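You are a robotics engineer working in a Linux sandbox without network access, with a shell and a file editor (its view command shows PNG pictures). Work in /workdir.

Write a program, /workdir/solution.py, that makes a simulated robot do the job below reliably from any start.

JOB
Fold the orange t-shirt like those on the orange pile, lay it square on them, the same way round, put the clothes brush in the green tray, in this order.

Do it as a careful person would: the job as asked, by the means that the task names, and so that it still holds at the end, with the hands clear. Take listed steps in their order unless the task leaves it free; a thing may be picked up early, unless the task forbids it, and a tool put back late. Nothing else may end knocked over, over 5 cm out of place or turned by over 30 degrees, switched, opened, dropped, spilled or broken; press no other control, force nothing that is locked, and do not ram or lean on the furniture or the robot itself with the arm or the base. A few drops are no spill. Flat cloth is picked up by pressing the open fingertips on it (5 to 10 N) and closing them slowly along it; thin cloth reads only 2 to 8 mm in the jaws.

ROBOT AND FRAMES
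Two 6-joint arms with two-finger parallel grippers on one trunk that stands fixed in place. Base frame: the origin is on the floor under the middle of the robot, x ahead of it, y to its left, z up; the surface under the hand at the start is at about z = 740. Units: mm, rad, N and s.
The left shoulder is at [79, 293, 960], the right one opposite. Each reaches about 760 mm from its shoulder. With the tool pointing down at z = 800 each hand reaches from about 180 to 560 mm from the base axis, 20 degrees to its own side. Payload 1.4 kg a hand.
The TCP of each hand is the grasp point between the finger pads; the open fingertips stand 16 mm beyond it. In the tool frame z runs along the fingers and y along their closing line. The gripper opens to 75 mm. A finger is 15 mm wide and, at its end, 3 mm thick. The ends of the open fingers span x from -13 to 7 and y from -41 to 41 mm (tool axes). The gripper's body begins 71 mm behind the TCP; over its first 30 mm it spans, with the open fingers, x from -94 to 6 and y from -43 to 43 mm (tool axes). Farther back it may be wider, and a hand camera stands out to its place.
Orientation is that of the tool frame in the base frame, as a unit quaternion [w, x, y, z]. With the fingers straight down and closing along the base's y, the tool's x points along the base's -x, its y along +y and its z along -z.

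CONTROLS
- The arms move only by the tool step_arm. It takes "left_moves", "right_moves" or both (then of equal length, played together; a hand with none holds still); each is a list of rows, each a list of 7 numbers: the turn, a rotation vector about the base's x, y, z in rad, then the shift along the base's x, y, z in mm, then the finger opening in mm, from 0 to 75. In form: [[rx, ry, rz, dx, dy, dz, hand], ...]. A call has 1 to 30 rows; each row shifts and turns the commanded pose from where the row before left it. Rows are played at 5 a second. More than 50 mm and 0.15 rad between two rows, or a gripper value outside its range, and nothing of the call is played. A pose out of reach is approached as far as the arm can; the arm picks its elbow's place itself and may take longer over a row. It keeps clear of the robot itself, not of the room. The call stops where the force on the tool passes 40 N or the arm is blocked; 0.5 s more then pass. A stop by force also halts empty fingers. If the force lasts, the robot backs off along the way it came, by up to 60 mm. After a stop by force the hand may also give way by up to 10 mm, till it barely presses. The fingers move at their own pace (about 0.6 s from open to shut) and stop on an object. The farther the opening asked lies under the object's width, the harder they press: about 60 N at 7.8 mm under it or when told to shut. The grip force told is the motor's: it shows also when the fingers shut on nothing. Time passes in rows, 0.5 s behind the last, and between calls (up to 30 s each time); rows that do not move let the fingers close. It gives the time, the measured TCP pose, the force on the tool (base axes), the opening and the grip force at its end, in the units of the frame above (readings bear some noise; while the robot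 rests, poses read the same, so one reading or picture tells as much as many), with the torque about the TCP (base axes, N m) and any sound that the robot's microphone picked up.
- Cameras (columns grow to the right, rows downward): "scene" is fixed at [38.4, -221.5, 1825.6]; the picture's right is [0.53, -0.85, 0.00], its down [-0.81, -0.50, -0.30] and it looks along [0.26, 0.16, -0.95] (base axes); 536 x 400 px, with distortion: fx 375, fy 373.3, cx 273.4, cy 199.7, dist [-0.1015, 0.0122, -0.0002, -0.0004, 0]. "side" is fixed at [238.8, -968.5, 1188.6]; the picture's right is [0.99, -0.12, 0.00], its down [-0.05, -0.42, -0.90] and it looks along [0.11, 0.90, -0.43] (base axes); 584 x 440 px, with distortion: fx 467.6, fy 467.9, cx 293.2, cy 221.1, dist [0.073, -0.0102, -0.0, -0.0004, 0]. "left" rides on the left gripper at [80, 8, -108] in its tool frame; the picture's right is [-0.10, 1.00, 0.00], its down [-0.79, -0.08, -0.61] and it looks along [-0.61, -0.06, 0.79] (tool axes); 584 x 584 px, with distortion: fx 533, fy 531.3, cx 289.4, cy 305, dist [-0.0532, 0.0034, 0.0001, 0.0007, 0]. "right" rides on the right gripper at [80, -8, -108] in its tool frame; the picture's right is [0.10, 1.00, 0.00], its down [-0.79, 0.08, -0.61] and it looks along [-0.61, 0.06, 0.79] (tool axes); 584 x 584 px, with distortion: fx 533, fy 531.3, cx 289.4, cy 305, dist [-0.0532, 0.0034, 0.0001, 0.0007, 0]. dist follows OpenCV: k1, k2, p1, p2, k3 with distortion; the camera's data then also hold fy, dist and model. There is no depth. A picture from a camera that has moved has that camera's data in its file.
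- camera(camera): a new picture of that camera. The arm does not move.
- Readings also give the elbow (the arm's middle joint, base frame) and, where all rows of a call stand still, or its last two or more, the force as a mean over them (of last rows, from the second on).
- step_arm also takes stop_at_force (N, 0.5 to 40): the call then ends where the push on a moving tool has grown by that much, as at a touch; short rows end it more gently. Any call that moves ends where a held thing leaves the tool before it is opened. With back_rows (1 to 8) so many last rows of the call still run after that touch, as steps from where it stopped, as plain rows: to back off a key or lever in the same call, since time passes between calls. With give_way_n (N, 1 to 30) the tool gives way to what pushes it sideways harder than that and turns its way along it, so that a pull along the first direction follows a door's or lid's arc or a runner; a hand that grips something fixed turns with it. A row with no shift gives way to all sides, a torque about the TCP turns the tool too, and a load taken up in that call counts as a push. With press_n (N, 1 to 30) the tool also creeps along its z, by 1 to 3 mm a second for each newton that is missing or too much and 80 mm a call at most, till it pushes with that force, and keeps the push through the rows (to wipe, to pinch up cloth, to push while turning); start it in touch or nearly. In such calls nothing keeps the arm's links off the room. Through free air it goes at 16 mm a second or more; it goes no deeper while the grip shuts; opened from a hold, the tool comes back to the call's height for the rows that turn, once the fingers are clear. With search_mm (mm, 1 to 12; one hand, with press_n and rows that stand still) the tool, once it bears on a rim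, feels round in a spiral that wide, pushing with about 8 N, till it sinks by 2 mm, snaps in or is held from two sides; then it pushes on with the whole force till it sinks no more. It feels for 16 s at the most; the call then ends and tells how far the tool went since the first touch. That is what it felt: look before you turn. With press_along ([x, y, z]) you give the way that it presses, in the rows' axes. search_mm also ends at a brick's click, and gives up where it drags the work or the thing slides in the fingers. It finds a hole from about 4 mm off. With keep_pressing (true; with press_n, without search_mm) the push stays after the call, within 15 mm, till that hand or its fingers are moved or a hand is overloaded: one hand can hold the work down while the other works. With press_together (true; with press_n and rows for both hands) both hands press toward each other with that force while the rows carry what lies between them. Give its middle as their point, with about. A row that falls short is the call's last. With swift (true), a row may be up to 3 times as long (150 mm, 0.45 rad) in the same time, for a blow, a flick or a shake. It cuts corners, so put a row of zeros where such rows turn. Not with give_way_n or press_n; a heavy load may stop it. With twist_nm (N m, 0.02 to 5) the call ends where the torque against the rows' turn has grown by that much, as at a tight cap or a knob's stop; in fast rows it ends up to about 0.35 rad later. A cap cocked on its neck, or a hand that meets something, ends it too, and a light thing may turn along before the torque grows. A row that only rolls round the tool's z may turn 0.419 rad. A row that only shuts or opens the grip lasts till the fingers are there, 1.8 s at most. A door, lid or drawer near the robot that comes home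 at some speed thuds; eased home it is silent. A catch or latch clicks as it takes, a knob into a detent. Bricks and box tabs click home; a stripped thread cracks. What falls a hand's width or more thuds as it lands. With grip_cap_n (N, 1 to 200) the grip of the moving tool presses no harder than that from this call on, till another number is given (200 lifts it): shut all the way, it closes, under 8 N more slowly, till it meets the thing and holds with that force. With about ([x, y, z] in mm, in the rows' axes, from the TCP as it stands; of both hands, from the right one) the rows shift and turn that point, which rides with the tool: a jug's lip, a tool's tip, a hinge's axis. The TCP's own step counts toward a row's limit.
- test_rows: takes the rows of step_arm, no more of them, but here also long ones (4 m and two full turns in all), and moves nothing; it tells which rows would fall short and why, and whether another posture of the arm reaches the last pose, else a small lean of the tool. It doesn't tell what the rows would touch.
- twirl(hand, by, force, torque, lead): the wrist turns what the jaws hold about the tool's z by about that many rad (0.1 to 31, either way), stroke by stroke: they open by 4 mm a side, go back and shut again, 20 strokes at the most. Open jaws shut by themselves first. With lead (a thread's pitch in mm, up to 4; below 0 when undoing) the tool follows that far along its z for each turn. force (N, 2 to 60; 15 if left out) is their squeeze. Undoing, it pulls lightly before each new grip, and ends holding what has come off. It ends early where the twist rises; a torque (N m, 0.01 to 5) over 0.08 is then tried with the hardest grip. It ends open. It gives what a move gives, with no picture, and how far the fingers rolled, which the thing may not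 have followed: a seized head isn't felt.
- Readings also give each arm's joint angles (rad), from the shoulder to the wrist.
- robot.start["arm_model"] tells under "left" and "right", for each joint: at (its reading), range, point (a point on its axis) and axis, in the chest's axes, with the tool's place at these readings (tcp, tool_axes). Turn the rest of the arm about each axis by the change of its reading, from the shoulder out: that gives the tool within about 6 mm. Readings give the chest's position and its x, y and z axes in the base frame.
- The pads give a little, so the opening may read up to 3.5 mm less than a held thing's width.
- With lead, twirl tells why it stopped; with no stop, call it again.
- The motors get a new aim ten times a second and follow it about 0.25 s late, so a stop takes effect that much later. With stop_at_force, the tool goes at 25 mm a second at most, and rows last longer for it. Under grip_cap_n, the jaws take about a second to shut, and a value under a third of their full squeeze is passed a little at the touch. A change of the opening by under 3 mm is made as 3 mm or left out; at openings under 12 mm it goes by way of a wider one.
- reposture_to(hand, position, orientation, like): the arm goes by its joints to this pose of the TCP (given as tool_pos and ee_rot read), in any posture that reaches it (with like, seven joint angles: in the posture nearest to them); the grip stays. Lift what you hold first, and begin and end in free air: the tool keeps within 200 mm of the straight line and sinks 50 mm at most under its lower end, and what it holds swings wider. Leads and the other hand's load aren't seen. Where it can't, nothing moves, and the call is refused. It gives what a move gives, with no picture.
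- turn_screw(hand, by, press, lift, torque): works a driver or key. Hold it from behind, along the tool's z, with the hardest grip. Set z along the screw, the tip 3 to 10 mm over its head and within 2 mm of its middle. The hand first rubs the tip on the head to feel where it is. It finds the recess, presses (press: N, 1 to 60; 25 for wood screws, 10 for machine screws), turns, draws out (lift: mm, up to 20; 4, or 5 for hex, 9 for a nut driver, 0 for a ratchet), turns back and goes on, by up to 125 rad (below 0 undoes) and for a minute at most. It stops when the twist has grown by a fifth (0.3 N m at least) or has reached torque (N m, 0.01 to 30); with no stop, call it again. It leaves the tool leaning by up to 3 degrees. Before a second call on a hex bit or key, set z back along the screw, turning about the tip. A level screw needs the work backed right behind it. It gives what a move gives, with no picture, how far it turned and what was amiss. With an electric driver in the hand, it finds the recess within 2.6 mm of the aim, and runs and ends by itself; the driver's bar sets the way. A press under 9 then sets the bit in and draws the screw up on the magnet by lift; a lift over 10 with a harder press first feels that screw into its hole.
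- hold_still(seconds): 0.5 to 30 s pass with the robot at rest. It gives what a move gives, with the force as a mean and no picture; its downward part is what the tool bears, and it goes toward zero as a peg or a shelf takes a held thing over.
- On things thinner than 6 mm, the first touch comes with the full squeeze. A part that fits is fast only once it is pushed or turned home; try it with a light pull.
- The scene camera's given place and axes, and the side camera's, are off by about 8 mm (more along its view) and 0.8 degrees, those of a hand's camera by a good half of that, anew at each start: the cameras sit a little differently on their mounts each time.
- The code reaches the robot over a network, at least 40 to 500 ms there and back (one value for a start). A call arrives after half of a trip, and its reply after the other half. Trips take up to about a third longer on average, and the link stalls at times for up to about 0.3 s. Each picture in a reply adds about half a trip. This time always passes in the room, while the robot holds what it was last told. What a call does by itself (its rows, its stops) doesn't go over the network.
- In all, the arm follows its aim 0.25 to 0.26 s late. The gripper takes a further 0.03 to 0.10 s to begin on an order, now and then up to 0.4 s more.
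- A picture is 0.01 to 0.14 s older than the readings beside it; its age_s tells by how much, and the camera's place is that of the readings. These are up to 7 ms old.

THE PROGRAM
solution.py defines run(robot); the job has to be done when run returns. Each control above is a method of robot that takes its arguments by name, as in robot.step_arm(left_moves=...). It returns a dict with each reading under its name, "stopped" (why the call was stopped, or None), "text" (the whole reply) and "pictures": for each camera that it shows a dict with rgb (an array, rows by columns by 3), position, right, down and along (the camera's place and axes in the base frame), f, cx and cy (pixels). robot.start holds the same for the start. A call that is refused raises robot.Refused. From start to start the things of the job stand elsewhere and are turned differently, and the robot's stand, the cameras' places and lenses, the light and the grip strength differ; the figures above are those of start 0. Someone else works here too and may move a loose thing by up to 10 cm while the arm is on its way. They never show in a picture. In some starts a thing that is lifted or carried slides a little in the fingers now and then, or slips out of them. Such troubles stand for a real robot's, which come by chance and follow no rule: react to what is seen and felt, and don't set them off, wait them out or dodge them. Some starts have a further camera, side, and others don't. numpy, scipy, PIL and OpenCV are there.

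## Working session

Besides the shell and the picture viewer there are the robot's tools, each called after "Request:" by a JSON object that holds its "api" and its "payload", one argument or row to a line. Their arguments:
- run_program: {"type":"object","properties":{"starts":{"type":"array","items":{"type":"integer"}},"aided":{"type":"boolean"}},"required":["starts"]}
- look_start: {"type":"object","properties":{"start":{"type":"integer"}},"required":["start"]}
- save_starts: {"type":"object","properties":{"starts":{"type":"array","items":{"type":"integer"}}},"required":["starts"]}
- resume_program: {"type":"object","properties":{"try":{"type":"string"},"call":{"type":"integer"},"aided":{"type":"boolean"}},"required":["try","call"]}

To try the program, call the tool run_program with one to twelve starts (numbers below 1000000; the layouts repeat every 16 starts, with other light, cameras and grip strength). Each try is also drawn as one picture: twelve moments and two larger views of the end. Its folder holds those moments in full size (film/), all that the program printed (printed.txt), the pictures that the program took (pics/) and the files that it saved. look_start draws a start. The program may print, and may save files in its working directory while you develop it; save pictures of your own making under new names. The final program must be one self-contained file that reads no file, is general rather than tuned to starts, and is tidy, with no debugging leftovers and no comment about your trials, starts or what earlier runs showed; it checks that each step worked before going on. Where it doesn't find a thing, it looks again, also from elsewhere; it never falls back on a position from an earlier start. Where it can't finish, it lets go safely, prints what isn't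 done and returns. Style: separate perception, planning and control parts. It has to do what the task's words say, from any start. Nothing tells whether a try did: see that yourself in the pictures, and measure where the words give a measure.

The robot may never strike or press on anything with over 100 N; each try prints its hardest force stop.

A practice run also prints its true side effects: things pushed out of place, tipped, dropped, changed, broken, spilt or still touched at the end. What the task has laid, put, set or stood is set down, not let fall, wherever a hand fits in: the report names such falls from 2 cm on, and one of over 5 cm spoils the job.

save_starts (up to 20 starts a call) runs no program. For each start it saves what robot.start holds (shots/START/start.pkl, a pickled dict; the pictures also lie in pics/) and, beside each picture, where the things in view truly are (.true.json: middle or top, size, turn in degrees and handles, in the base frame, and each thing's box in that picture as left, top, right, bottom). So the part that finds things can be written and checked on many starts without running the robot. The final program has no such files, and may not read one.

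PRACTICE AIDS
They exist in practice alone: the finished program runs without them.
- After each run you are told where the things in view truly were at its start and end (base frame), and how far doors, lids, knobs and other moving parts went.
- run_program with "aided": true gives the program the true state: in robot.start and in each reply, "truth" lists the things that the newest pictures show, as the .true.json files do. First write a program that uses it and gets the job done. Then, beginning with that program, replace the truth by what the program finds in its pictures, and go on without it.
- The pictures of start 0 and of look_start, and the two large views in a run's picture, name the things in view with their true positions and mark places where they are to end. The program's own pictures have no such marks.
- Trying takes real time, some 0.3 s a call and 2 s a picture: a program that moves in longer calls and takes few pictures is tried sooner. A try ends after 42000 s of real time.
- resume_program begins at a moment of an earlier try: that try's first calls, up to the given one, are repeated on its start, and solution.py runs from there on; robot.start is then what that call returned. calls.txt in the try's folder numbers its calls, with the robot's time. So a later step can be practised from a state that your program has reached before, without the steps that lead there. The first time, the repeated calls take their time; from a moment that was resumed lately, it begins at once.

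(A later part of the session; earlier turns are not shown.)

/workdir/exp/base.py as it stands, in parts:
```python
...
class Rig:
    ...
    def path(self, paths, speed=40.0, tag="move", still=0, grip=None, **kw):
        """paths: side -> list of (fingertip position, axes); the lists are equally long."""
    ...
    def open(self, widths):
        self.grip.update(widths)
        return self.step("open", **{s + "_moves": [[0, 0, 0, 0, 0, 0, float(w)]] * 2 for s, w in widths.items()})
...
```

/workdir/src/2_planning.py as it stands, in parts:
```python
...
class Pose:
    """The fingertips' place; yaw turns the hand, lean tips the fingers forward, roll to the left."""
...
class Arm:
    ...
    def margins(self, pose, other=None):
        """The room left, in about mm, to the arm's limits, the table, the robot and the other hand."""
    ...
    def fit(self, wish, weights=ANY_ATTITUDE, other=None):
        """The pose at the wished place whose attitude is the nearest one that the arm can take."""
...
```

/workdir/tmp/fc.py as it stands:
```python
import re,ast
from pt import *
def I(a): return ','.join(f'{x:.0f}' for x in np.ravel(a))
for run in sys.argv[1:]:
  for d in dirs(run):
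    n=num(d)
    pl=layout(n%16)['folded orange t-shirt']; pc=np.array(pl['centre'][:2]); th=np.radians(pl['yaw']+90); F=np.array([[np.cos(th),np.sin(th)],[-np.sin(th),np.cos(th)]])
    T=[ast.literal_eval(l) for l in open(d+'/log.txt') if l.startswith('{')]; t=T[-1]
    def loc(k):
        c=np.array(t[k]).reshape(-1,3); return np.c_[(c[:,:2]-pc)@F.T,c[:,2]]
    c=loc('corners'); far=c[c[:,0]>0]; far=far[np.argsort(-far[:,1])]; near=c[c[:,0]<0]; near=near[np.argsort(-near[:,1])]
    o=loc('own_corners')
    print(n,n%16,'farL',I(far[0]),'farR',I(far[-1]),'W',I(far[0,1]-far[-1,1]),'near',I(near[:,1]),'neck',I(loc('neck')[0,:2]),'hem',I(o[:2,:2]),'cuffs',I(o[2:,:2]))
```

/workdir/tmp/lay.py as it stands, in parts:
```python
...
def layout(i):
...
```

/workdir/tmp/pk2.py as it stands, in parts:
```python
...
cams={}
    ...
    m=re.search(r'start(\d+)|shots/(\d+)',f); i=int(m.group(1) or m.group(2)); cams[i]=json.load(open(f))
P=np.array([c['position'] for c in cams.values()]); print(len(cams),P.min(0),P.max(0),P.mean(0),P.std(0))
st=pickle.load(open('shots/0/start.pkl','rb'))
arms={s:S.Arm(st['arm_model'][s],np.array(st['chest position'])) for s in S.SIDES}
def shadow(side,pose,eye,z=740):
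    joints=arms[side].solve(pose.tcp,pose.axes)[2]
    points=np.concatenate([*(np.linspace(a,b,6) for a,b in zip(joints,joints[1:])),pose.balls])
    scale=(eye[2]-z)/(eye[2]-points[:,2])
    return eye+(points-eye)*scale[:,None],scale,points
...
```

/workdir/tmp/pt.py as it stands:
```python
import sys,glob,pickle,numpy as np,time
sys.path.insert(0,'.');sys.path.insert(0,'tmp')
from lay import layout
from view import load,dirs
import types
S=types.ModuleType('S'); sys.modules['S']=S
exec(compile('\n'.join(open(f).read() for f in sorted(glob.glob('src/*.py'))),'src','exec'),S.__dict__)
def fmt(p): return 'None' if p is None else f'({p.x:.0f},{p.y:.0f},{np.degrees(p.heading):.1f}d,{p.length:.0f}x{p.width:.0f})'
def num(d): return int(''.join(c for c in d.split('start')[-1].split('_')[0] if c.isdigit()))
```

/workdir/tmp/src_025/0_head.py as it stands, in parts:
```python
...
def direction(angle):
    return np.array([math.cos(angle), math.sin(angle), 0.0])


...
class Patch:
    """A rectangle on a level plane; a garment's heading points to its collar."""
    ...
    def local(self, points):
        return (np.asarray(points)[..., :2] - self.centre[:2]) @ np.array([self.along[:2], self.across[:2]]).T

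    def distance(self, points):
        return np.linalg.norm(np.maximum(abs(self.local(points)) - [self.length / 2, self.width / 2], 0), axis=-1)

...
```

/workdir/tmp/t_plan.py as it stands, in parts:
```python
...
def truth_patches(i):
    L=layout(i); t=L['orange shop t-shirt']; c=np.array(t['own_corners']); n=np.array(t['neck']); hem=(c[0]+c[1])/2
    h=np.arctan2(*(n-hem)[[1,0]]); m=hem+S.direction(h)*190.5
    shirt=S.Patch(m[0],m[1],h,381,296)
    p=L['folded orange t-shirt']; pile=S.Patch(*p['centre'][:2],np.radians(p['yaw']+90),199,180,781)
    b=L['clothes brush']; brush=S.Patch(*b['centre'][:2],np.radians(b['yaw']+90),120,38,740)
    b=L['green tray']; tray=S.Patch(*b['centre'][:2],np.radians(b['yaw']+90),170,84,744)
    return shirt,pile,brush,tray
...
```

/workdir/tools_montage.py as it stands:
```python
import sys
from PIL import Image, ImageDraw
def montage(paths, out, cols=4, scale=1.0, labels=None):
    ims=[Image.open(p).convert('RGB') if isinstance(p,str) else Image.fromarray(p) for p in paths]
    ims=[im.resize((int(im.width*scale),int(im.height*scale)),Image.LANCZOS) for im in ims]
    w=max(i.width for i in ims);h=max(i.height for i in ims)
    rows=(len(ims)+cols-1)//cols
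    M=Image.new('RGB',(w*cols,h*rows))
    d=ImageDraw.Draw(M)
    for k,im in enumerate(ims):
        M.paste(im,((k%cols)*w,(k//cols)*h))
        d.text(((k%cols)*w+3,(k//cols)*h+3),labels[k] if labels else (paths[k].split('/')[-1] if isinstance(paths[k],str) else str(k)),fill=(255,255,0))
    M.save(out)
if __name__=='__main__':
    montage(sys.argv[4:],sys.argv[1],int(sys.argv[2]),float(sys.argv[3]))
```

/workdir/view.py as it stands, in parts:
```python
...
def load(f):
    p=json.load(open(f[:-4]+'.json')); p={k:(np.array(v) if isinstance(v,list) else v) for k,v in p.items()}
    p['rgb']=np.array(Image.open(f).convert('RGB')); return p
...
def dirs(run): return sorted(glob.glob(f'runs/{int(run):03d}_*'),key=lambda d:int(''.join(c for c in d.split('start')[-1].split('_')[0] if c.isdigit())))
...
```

```bash
cd /workdir && python3 tmp/ly2.py 025 | grep -A1 == | grep -v "^--" | paste - - | cut -c1-170;  python3 tmp/ly2.py 026 | grep -A1 == | grep -v "^--" | paste - - | cut -c1-170; cat tmp/strips.py; python3 tmp/strips.py 027
```

```text
== 81 1	  start 133,4 s47 t-0 L3,61,27 R-9,54,-21 end -71,-7 s46 t2 | neck 88,-11 hem 91,-3 far 93,-89 near 82,-77 o0.25 z823
== 82 2	  start 137,-3 s47 t-5 L2,60,26 R-9,53,-19 end -67,-11 s43 t-2 | neck 85,-16 hem 94,15 far 95,-92 near 74,-73 o0.24 z828
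== 83 3	  start 137,12 s57 t-5 L4,61,32 R-1,58,-33 end -67,10 s55 t-3 | neck 81,7 hem 80,25 far 94,-77 near 79,-69 o0.24 z841
== 84 4	  start 79,1 s46 t4 L27,97,64 R-15,48,-26 end -73,-8 s45 t2 | neck 79,-36 hem 65,-28 far 70,-87 near 77,-75 o0.23 z822
== 85 5	  start 138,8 s54 t-1 L4,62,34 R-12,52,-19 end -71,-0 s53 t2 | neck 74,8 hem 76,22 far 97,-87 near 66,-80 o0.23 z836
== 86 6	  start 121,15 s62 t-1 L15,66,65 R-2,59,-28 end -70,12 s64 t-0 | neck 86,6 hem 64,10 far 79,-103 near 95,-70 o0.28 z830
== 87 7	  start 136,14 s62 t-3 L3,58,19 R-1,57,-18 end -75,3 s62 t2 | neck 69,15 hem 64,16 far 96,-68 near 82,-84 o0.25 z842
== 93 13	  start 131,8 s57 t1 L2,59,20 R-3,58,-17 end -77,-1 s56 t2 | neck 82,3 hem 76,-9 far 85,-82 near 78,-78 o0.24 z822
== 94 14	  start 133,3 s50 t0 L2,59,20 R-4,55,-14 end -75,-6 s49 t4 | neck 81,-11 hem 86,-15 far 88,-86 near 80,-77 o0.24 z826
== 95 15	  start 127,2 s50 t1 L2,66,64 R-14,49,-20 end -70,-9 s47 t1 | neck 92,-21 hem 92,-3 far 95,-71 near 72,-75 o0.25 z828
== 99 3	  start 143,18 s59 t-5 L5,60,33 R-1,58,-35 end -64,8 s58 t-3 | neck 82,19 hem 77,38 far 93,-70 near 83,-62 o0.24 z849
== 103 7	  start 137,11 s63 t-2 L2,58,19 R-1,57,-18 end -73,3 s63 t0 | neck 81,8 hem 73,13 far 98,-76 near 78,-82 o0.26 z836
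== 20 4	 toward-aim start 100,24 s45 t8 L14,81,64 R-10,46,-30 end -70,-4 s44 t11 | neck 88,-9 hem 93,-15 far 103,-76 near 80,-74 o0.25 z830
== 36 4	 toward-strict start 99,39 s48 t4 L2,66,63 R-12,53,-28 end -72,-5 s46 t2 | neck 85,-29 hem 76,-17 far 76,-81 near 77,-72 o0.25 z824
== 52 4	 toward-aim start 102,24 s46 t7 L14,81,65 R-11,47,-30 end -73,-7 s45 t12 | neck 88,-31 hem 83,-2 far 88,-78 near 78,-76 o0.24 z831
== 68 4	 toward-aim start 105,21 s46 t9 L18,85,65 R-10,47,-30 end -70,-3 s43 t10 | neck 91,-4 hem 99,0 far 96,-65 near 74,-73 o0.24 z822
== 72 8	 lean start 132,-2 s48 t-4 L2,73,19 R-23,71,-13 end -67,-6 s46 t-0 | neck 84,-12 hem 89,14 far 89,-101 near 71,-70 o0.24 z828
== 76 12	 lean start 133,8 s48 t9 L24,82,26 R-19,70,-19 end -72,-8 s44 t4 | neck 86,-19 hem 89,-28 far 86,-86 near 78,-82 o0.26 z822
== 82 2	 lean start 136,-1 s45 t-6 L2,72,20 R-18,70,-14 end -71,-12 s45 t-2 | neck 81,-3 hem 91,-9 far 66,-83 near 70,-74 o0.22 z824
== 84 4	 toward-strict start 100,38 s45 t5 L3,67,65 R-11,50,-28 end -71,-6 s45 t0 | neck 91,-31 hem 77,-17 far 73,-99 near 78,-69 o0.24 z825
== 86 6	 base start 122,15 s60 t-0 L16,67,65 R-2,59,-28 end -69,9 s63 t-1 | neck 88,18 hem 53,1 far 85,-97 near 94,-73 o0.27 z830
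== 87 7	 lean start 135,17 s60 t-3 L3,70,21 R-9,73,-14 end -72,1 s61 t-0 | neck 79,-11 hem 70,5 far 98,-58 near 76,-87 o0.26 z839
== 94 14	 lean start 133,4 s51 t0 L2,73,20 R-14,71,-13 end -76,-5 s48 t1 | neck 80,-4 hem 76,-29 far 71,-99 near 76,-77 o0.23 z825
== 99 3	 base start 142,19 s56 t-6 L4,59,32 R-1,58,-35 end -63,10 s56 t-2 | neck 80,25 hem 85,28 far 99,-76 near 79,-56 o0.23 z846
"""strips.py RUN [starts]: the strip before and after its slide, in its own frame; widths at five stations"""
import re,cv2,os
from pt import *
from view import pictures
from tools_montage import montage
ims=[];lab=[]
for d in dirs(sys.argv[1]):
    n=num(d)
    if sys.argv[2:] and str(n) not in sys.argv[2].split(','): continue
    L=open(d+'/log.txt').read().split('\n'); P={k:f for k,c,w,f in pictures(d)}; last=None; out=[]; shift=np.zeros(3)
    for l in L:
        m=re.match(r'\[(\d+)\] camera scene',l)
        if m: last=int(m[1])
        m=re.match(r'   > touch_print (\w)\w+ (.*)',l)
        if m: shift=np.array(list(map(float,re.findall(r'-?[\d.]+',m[2])[3:5]))+[0])
        m=re.match(r'   > find shirt \((.*?)\)$',l.rstrip())
        if m:
            x,y,z,h,a,b=map(float,re.findall(r'-?[\d.]+',m[1]))
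            if b<190 and last in P:
                v=S.View(load(P[last]),shift); p=S.Patch(x,y,np.radians(h),a,b)
                pl=S.Plan(v,S.around(p,45),1.5); blob=pl.blobs(pl.orange(),20000)[0]; pts=pl.points[blob]; p=S.square_up(pts,p)
                r,lf=S.edges(pts,p,np.array([-.42,-.25,0,.2,.36])*p.length); out.append(' '.join(f'{w:.0f}' for w in lf-r))
                pl=S.Plan(v,S.replace(p,length=430,width=230),1.5)
                ims.append((np.clip(np.dstack([pl.red,pl.green,pl.blue])[::-1,::-1],0,1)*240).astype(np.uint8).copy()); lab.append(str(n))
    print(n,n%16,' -> '.join(out))
montage(ims,'tmp/a.png',int(os.environ.get('C',12)),1,lab)
96 0 153 152 153 155 161 -> 155 152 150 153 161
98 2 153 150 151 149 153 -> 153 150 149 147 156
100 4 149 155 156 156 165 -> 152 153 149 152 167
101 5 140 147 156 159 161 -> 152 152 153 155 162
102 6 162 161 152 153 156 -> 180 171 153 152 155
104 8 
105 9 150 147 146 144 149 -> 164 153 144 144 147
106 10 153 147 146 146 153 -> 156 150 143 143 153
110 14 150 147 150 152 155 -> 155 149 146 149 156
111 15 149 149 150 149 153 -> 158 153 150 149 155
115 3 141 146 147 149 152 -> 161 158 144 146 153
119 7 146 144 144 143 149 -> 156 150 146 141 150
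```

View /workdir/tmp/a.png

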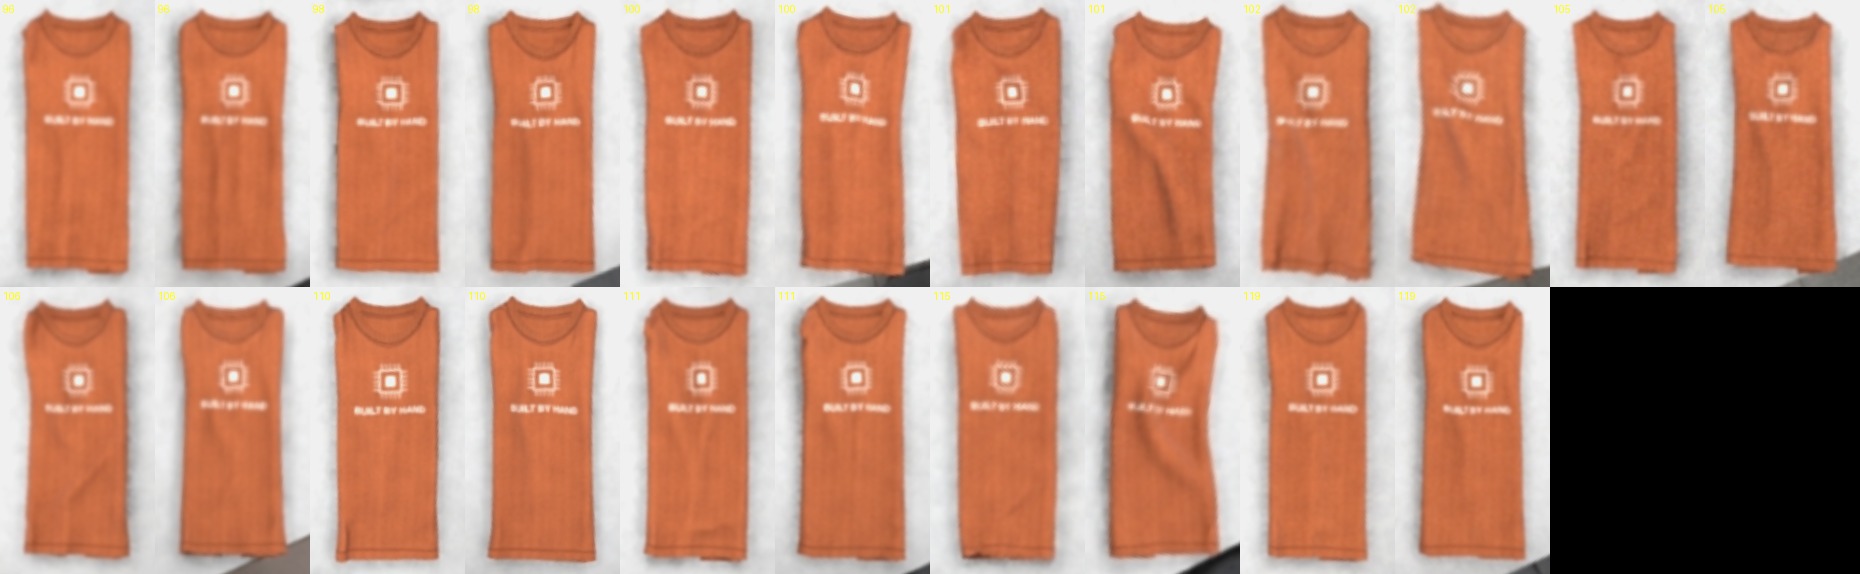

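```bash
cd /workdir && python3 tmp/fc.py 024 025 026 | cut -c1-140; for s in 119 102 105; do grep -B1 -A0 "" runs/027_start$s/log.txt | python3 -c "
import sys,re,ast
for l in sys.stdin:
    if l.startswith('[') and 'camera scene' in l: w=l.strip()[:60]
    if l.startswith('{'):
        t=ast.literal_eval(l); print(w,[[int(v) for v in c] for c in t['own_corners'][:2]],t['lies_open'])
" | tail -11 | head -8; done
```

```text
67 3 farL 59,102,780 farR 85,-75,802 W 177 near 85,-55 neck 91,-28 hem 31,57,68,-88 cuffs 59,-4,49,6
68 4 farL 80,90,781 farR 63,-83,798 W 173 near 82,-71 neck 79,-2 hem 71,7,72,-45 cuffs 19,30,41,-42
69 5 farL 64,100,787 farR 76,-88,798 W 188 near 69,-76 neck 80,-3 hem 50,25,72,-40 cuffs 20,34,55,-18
71 7 farL 53,113,785 farR 109,-44,789 W 157 near 61,-90 neck 89,3 hem 48,52,89,-60 cuffs 2,27,50,-7
72 8 farL 89,74,788 farR 68,-101,786 W 174 near 61,-74 neck 86,-17 hem 101,31,92,-41 cuffs 50,17,28,-61
73 9 farL 73,96,804 farR 69,-100,784 W 196 near 66,-79 neck 86,2 hem 75,45,85,-42 cuffs 31,9,49,-27
74 10 farL 78,100,789 farR 82,-77,795 W 177 near 66,-76 neck 90,-3 hem 73,55,88,-16 cuffs 28,34,53,-32
75 11 farL 94,101,773 farR 77,-94,777 W 196 near 77,-56 neck 87,-1 hem 100,92,88,-46 cuffs 33,31,16,-61
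76 12 farL 86,95,781 farR 63,-103,776 W 198 near 80,-76 neck 88,-6 hem 95,62,77,-53 cuffs 46,2,40,-8
77 13 farL 73,74,790 farR 89,-101,795 W 174 near 31,-107 neck 84,-5 hem 79,57,97,-77 cuffs 48,5,39,-64
78 14 farL 85,80,800 farR 85,-99,790 W 179 near 84,-72 neck 88,-3 hem 88,17,93,-77 cuffs 34,18,35,-41
79 15 farL 73,97,788 farR 63,-89,790 W 186 near 69,-67 neck 80,-6 hem 84,54,85,-45 cuffs 12,18,53,-23
81 1 farL 83,91,773 farR 69,-101,799 W 192 near 76,-75 neck 93,-9 hem 97,42,94,-41 cuffs 35,35,20,-68
82 2 farL 78,108,783 farR 85,-80,791 W 189 near 64,-64 neck 83,3 hem 92,79,94,-25 cuffs 24,38,19,-55
83 3 farL 68,98,780 farR 65,-84,797 W 182 near 79,-75 neck 77,1 hem 84,70,69,-28 cuffs 32,2,22,-58
84 4 farL 75,76,780 farR 77,-82,793 W 158 near 78,-59 neck 72,-33 hem 41,-30,62,-88 cuffs 34,-2,55,-20
85 5 farL 78,97,789 farR 82,-94,800 W 191 near 61,-79 neck 87,1 hem 93,70,92,-35 cuffs 51,32,47,-34
86 6 farL 58,105,777 farR 53,-112,771 W 217 near 83,-74 neck 81,-4 hem 70,77,74,-29 cuffs 49,-5,22,-60
87 7 farL 71,92,785 farR 90,-81,798 W 173 near 73,-89 neck 90,6 hem 80,62,94,-42 cuffs 22,24,46,-45
93 13 farL 77,87,798 farR 81,-80,795 W 167 near 76,-71 neck 83,4 hem 74,28,78,-44 cuffs 39,34,28,-41
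94 14 farL 87,87,779 farR 83,-93,784 W 180 near 84,-58 neck 90,-4 hem 96,45,96,-63 cuffs 33,42,34,-49
95 15 farL 75,101,781 farR 64,-95,794 W 196 near 68,-72 neck 85,-2 hem 89,57,88,-40 cuffs 21,32,65,-27
99 3 farL 66,105,789 farR 72,-80,788 W 185 near 75,-56 neck 83,13 hem 70,80,94,-7 cuffs 38,38,45,-35
103 7 farL 61,99,802 farR 85,-75,797 W 174 near 65,-81 neck 82,9 hem 64,69,82,-41 cuffs 24,28,37,-17
20 4 farL 67,120,786 farR 101,-85,785 W 205 near 72,-62 neck 91,-17 hem 97,74,91,-88 cuffs 49,16,68,36
36 4 farL 87,107,793 farR 73,-95,784 W 202 near 80,-61 neck 94,-21 hem 86,65,60,-82 cuffs 47,14,71,26
52 4 farL 68,113,786 farR 100,-71,794 W 184 near 80,-67 neck 91,-22 hem 84,70,92,-47 cuffs 25,45,70,27
68 4 farL 66,120,770 farR 95,-65,777 W 185 near 82,-66 neck 91,8 hem 96,58,102,-40 cuffs 34,26,75,19
72 8 farL 78,102,775 farR 80,-90,784 W 192 near 70,-62 neck 80,-16 hem 97,64,90,-61 cuffs 53,-4,56,-4
76 12 farL 77,102,787 farR 47,-114,766 W 216 near 72,-74 neck 87,-26 hem 97,41,92,-66 cuffs 44,-13,74,10
82 2 farL 92,76,789 farR 66,-85,795 W 161 near 73,-72 neck 82,-4 hem 100,31,85,-38 cuffs 33,29,28,-62
84 4 farL 86,104,793 farR 100,-75,791 W 179 near 76,-67 neck 94,-24 hem 98,55,93,-54 cuffs 31,18,75,20
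86 6 farL 79,109,795 farR 77,-93,786 W 202 near 89,-57 neck 90,23 hem 58,68,57,-52 cuffs 69,-16,53,9
87 7 farL 41,114,783 farR 95,-54,799 W 168 near 64,-88 neck 79,-6 hem 45,44,93,-39 cuffs 30,-44,54,15
94 14 farL 80,79,793 farR 55,-102,776 W 181 near 80,-64 neck 84,-6 hem 82,15,87,-40 cuffs 59,5,32,-54
99 3 farL 70,108,771 farR 88,-50,784 W 159 near 79,-53 neck 76,33 hem 82,92,93,-32 cuffs 37,32,39,-44
[67] camera scene find_pile<lay_on_pile<inspect<stack_shirt [[286, 250, 742], [263, 211, 742]] 0.48
[69] camera scene disturbed<approach<take<lay_on_pile<inspec [[286, 250, 742], [263, 211, 742]] 0.48
[77] camera scene lay_on_pile<inspect<stack_shirt [[432, -96, 787], [471, -191, 791]] 0.26
[80] camera scene lay_on_pile<inspect<stack_shirt [[438, -76, 784], [490, -177, 787]] 0.25
[84] camera scene lay_on_pile<inspect<stack_shirt [[438, -76, 784], [490, -177, 787]] 0.28
[88] camera scene find_brush<stow_brush [[438, -76, 784], [490, -177, 787]] 0.28
[103] camera scene find_brush<stow_brush [[438, -76, 784], [490, -177, 787]] 0.28
[104] camera scene find_tray<stow_brush [[438, -76, 784], [490, -177, 787]] 0.28
[65] camera scene find_pile<lay_on_pile<inspect<stack_shirt [[357, 132, 742], [317, 50, 740]] 0.51
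[67] camera scene disturbed<approach<take<lay_on_pile<inspec [[357, 132, 742], [317, 50, 740]] 0.51
[78] camera scene lay_on_pile<inspect<stack_shirt [[543, -233, 792], [541, -335, 786]] 0.28
[81] camera scene lay_on_pile<inspect<stack_shirt [[554, -227, 786], [530, -326, 786]] 0.28
[85] camera scene lay_on_pile<inspect<stack_shirt [[554, -226, 786], [531, -325, 785]] 0.3
[89] camera scene find_brush<stow_brush [[554, -226, 786], [531, -325, 785]] 0.3
[104] camera scene find_brush<stow_brush [[554, -226, 786], [531, -325, 785]] 0.3
[106] camera scene find_tray<stow_brush [[554, -226, 786], [531, -325, 785]] 0.3
[65] camera scene find_garment<slide<stack_shirt [[361, 232, 742], [328, 182, 742]] 0.49
[66] camera scene find_pile<lay_on_pile<inspect<stack_shirt [[361, 232, 742], [328, 182, 742]] 0.49
[68] camera scene disturbed<approach<take<lay_on_pile<inspec [[361, 232, 742], [328, 182, 742]] 0.49
[76] camera scene lay_on_pile<inspect<stack_shirt [[503, -191, 794], [532, -245, 787]] 0.24
[80] camera scene lay_on_pile<inspect<stack_shirt [[504, -191, 794], [533, -244, 787]] 0.26
[84] camera scene find_brush<stow_brush [[504, -191, 794], [533, -244, 787]] 0.26
[97] camera scene find_brush<stow_brush [[504, -191, 794], [533, -244, 787]] 0.26
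[99] camera scene find_tray<stow_brush [[504, -191, 794], [533, -244, 787]] 0.26
```

```bash
cd /workdir && cat tmp/ly2.py | head -40; cat > tmp/co.py <<'E'
import sys,re,ast,numpy as np
sys.path.insert(0,'.');sys.path.insert(0,'tmp')
from pt import *
rows=[]
for run in sys.argv[1:]:
  for d in dirs(run):
    n=num(d); p=layout(n%16)['folded orange t-shirt']; pile=S.Patch(*p['centre'][:2],np.radians(p['yaw']+90),199,180,781)
    t=None;k=0
    for l in open(d+'/log.txt'):
        if l.startswith('{'): t=ast.literal_eval(l)
        if l.startswith('   > collar'):
            k+=1
            if 'None' in l: print(run,n,'None'); continue
            o=np.array(re.findall(r'-?[\d.]+',l),float); ne=pile.local(np.array(t['neck']))
            rows.append([*o,*ne]); print(run,n,n%16,k,o,ne.round(),(ne-o).round())
r=np.array(rows); e=r[:,2:]-r[:,:2]; print(np.median(e,0),e.std(0))
E
python3 tmp/co.py 025 027
```

```text
"""per lay: hands at start/end, neck, hem in the pile's frame"""
import re,ast
from pt import *
def I(a): return ','.join(f'{x:.0f}' for x in np.ravel(a))
for d in dirs(sys.argv[1]):
    n=num(d)
    if sys.argv[2:] and str(n) not in sys.argv[2].split(','): continue
    pl=layout(n%16)['folded orange t-shirt']; pc=np.array(pl['centre'][:2]); th=np.radians(pl['yaw']+90); F=np.array([[np.cos(th),np.sin(th)],[-np.sin(th),np.cos(th)]])
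    lines=open(d+'/log.txt').read().split('\n'); H=[]; tag=''
    print('==',n,n%16)
    for i,l in enumerate(lines):
        if l.startswith('   # '): tag=l[5:]
        m=re.findall(r'\| [lr]\d+ \[([-\d ]+)\] \[([-\d ]+)\]',l)
        if len(m)==2 and 'haul' in l: H.append(np.array([[*a.split(),*b.split()] for a,b in m],float))
        if re.match(r'\[\d+\] camera scene lay_on_pile',l) and lines[i+1].startswith('{') and H:
            t=ast.literal_eval(lines[i+1]); hem=(np.array(t['own_corners'])[:2,:2]-pc)@F.T; c=(np.array(t['corners'])[:,:2]-pc)@F.T
            def hands(h):
                p=(h[:,:2]-pc)@F.T; dd=p[0]-p[1]; return f'{I(p.mean(0))} s{np.linalg.norm(dd)/2:.0f} t{np.degrees(np.arctan2(-dd[0],dd[1])):.0f}'
            s=max(H[-4:],key=lambda h:((h[:,:2].mean(0)-pc)@F[0]) if abs((h[:,:2].mean(0)-pc)@F[1])<90 else -1e9)
            far=c[c[:,0]>0,1]; near=c[c[:,0]<0,1]
            print(f' {tag} start {hands(s)} L{I(s[0,3:]-[np.degrees(th)-90,0,0])} R{I(s[1,3:]-[np.degrees(th)+90,0,0])} end {hands(H[-1])} | neck {I(F@(np.array(t["neck"][:2])-pc))} hem {I(hem.mean(0))} far {I(np.sort(far)[::-1])} near {I(np.sort(near)[::-1])} o{t["lies_open"]} z{t["top_z"]:.0f}'); H=[]
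025 81 1 1 [-4.5 -9. ] [ 88. -11.] [93. -2.]
025 81 1 2 [-1.5  9. ] [92.  2.] [93. -7.]
025 81 1 3 [-1.5 -6. ] [92. -7.] [93. -1.]
025 82 2 1 [ -1.5 -15. ] [ 85. -16.] [86. -1.]
025 82 2 2 [-3.  3.] [83.  2.] [86. -1.]
025 83 3 1 [ 1.5 13.5] [81.  7.] [79. -6.]
025 83 3 2 [-3.   1.5] [77. -0.] [80. -2.]
025 84 4 1 [  3. -39.] [ 79. -36.] [76.  3.]
025 84 4 2 [ -4.5 -33. ] [ 67. -32.] [72.  1.]
025 84 4 3 [  0.  -34.5] [ 76. -34.] [76.  1.]
025 84 4 4 [  0.  -28.5] [ 75. -37.] [75. -8.]
025 85 5 1 [-15.    7.5] [74.  8.] [89.  1.]
025 85 5 2 [-3.  0.] [87.  1.] [90.  1.]
025 86 6 1 [1.5 7.5] [86.  6.] [84. -1.]
025 86 6 2 [-7.5  9. ] [75.  7.] [82. -2.]
025 86 6 3 [-1.5 -4.5] [80. -4.] [82.  1.]
025 87 7 1 [-22.5   7.5] [69. 15.] [92.  7.]
025 87 7 2 [-4.5  7.5] [88. 12.] [93.  5.]
025 87 7 3 [-3.  -1.5] [90.  5.] [93.  7.]
025 93 13 1 [-6.  0.] [82.  3.] [88.  3.]
025 94 14 1 [ -7.5 -12. ] [ 81. -11.] [89.  1.]
025 94 14 2 [ 1.5 -3. ] [90. -5.] [89. -2.]
025 95 15 1 [  1.5 -12. ] [ 92. -21.] [90. -9.]
025 95 15 2 [-3.  6.] [85. -2.] [88. -8.]
025 99 3 1 [-6.  10.5] [82. 19.] [88.  9.]
025 99 3 2 [-3.  3.] [83. 13.] [86. 10.]
025 103 7 1 [-3.   4.5] [81.  8.] [84.  4.]
027 96 0 1 [-12.   3.] [77.  4.] [89.  1.]
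027 98 2 1 [-6.   7.5] [88.  7.] [94. -1.]
027 100 4 1 [-3. -9.] [81. -6.] [84.  3.]
027 101 5 1 [-13.5   7.5] [73. 11.] [86.  4.]
027 101 5 2 [-7.5  6. ] [80.  8.] [87.  2.]
027 102 6 1 [ 7.5 28.5] [91. 29.] [83.  0.]
027 102 6 2 [-3.   7.5] [79.  8.] [82.  1.]
027 105 9 1 [ 1.5 -4.5] [79. -0.] [78.  4.]
027 106 10 1 [ 4.5 16.5] [84. 25.] [80.  8.]
027 106 10 2 [ 3.  -7.5] [82.  3.] [79. 10.]
027 110 14 1 [-9. -6.] [79. -6.] [88.  0.]
027 111 15 1 [-3. -6.] [88.  0.] [91.  6.]
027 115 3 1 [-12.  54.] [76. 67.] [88. 13.]
027 115 3 2 [6. 9.] [91. 26.] [85. 17.]
027 119 7 1 [-16.5 -21. ] [ 78. -14.] [94.  7.]
027 119 7 2 [-7.5  9. ] [89.  9.] [96.  0.]
[87.01976472  0.99803586] [5.81592026 5.44413422]
```

```bash
cd /workdir && cat tmp/ed.py && cat > tmp/pk3.py <<'E'
from pk2 import *
c=cams[104]; eye=np.array(c['position']); shirt,pile,brush,tray=truth_patches(8)
for b,r,z in [(-45,205,0),(-45,330,0),(-60,260,0),(-60,330,0),(-70,330,0),(-70,400,0),(80,205,0),(80,300,0),(95,205,0),(95,260,0),(10,150,0)]:
    arm=arms['right']; be=-np.radians(b); po=arm.fit(S.Pose(arm.base+r*S.direction(be)+S.UP*z,be,np.radians(5)))
    sh,sc,_=shadow('right',po,eye,781); a=(60*sc-pile.distance(sh)).max()
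    sh,sc,_=shadow('right',po,eye); print(b,r,po.tip,round(a),round((60*sc-S.replace(shirt,width=400).distance(sh)).max()),round(arm.margins(po).min()))
print(np.array(pickle.load(open('shots/0/start.pkl','rb'))['arm_model']['right']['range']).round(2).tolist())
E
python3 tmp/pk3.py
```

```text
def sub(p,*pairs):
    p='/workdir/'+p
    s=open(p).read()
    for a,b in zip(pairs[::2],pairs[1::2]):
        assert s.count(a)==1,(p,a,s.count(a))
        s=s.replace(a,b)
    open(p,'w').write(s)
94 [ -85. -360. 1774.] [ 803.  492. 2243.] [ 340.  -22. 1916.] [219. 180. 142.]
-45 205 [ 205. -155.  960.] 80 111 24
-45 330 [293. -67. 960.] 68 111 45
-60 260 [190. -75. 960.] 49 112 54
-60 330 [225. -14. 960.] 34 111 45
-70 330 [173.  10. 960.] 12 111 45
-70 400 [197.  76. 960.] -21 106 15
80 205 [  96. -502.  960.] 47 -7 24
80 300 [ 112. -596.  960.] 47 -131 51
95 205 [  42. -504.  960.] 23 2 24
95 260 [  37. -559.  960.] 22 -84 54
10 150 [ 208. -326.  960.] 106 -21 8
[[-2.58, 3.02], [-1.54, 2.06], [0.0, 0.0], [0.03, 3.05], [-1.54, 1.54], [0.03, 3.11], [-2.06, 2.06]]
```

```bash
cd /workdir && sed -i 's/for b,r,z in \[.*\]:/for b,r,z in [(80,205,0),(105,205,0),(115,205,0),(125,205,0),(135,205,0)]:/' tmp/pk3.py && python3 tmp/pk3.py | head -7; python3 - <<'E'
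import json,glob
seen={}
for f in glob.glob('shots/*/pics/*.true.json'):
    i=int(f.split('/')[1])
    d=json.load(open(f)); d=d if isinstance(d,list) else d.get('things',d)
    for t in d:
        if isinstance(t,dict) and not any(k in t['name'] for k in('shirt','brush','tray')): seen[(t['name'],i%16)]={k:v for k,v in t.items() if k in('centre','size','yaw')}
for k,v in sorted(seen.items()): print(k,v)
E
```

```text
94 [ -85. -360. 1774.] [ 803.  492. 2243.] [ 340.  -22. 1916.] [219. 180. 142.]
80 205 [  96. -502.  960.] 47 -7 24
105 205 [   7. -498.  960.] 31 7 24
115 205 [ -27. -486.  960.] 39 11 24
125 205 [ -57. -468.  960.] 46 12 24
135 205 [ -85. -445.  960.] 52 11 24
[[-2.58, 3.02], [-1.54, 2.06], [0.0, 0.0], [0.03, 3.05], [-1.54, 1.54], [0.03, 3.11], [-2.06, 2.06]]
```

```bash
cd /workdir && grep -h "> find pile (" runs/02[2-7]*/log.txt | sed 's/.*d \(.*\))/\1/' | sort | uniq -c | sort -k2 | awk '{printf "%s ", $2}'; echo; grep -h "> find shirt with" runs/02[2-7]*/log.txt | sed 's/.*d \([0-9x]*\)) (.*/\1/' | sort | uniq | tr '\n' ' '
```

```text
178x168 180x165 180x168 180x170 181x162 181x165 181x167 181x168 181x171 183x165 183x168 184x161 184x164 184x165 184x167 184x171 184x173 185x163 185x165 185x166 185x169 185x170 186x163 186x165 186x166 186x168 186x170 186x175 187x165 187x166 187x168 187x169 187x170 187x171 187x176 188x165 188x167 188x168 188x169 188x171 188x172 189x175 190x165 190x168 190x170 190x173 
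384x293 385x293 386x293 386x294 387x295 388x295 388x298 389x295 389x296 389x298 390x298 391x298 392x298 392x299 392x300 393x298 393x300 394x300 394x301 395x300 396x300 396x301 396x302 397x303 398x301 398x303 400x303 
```

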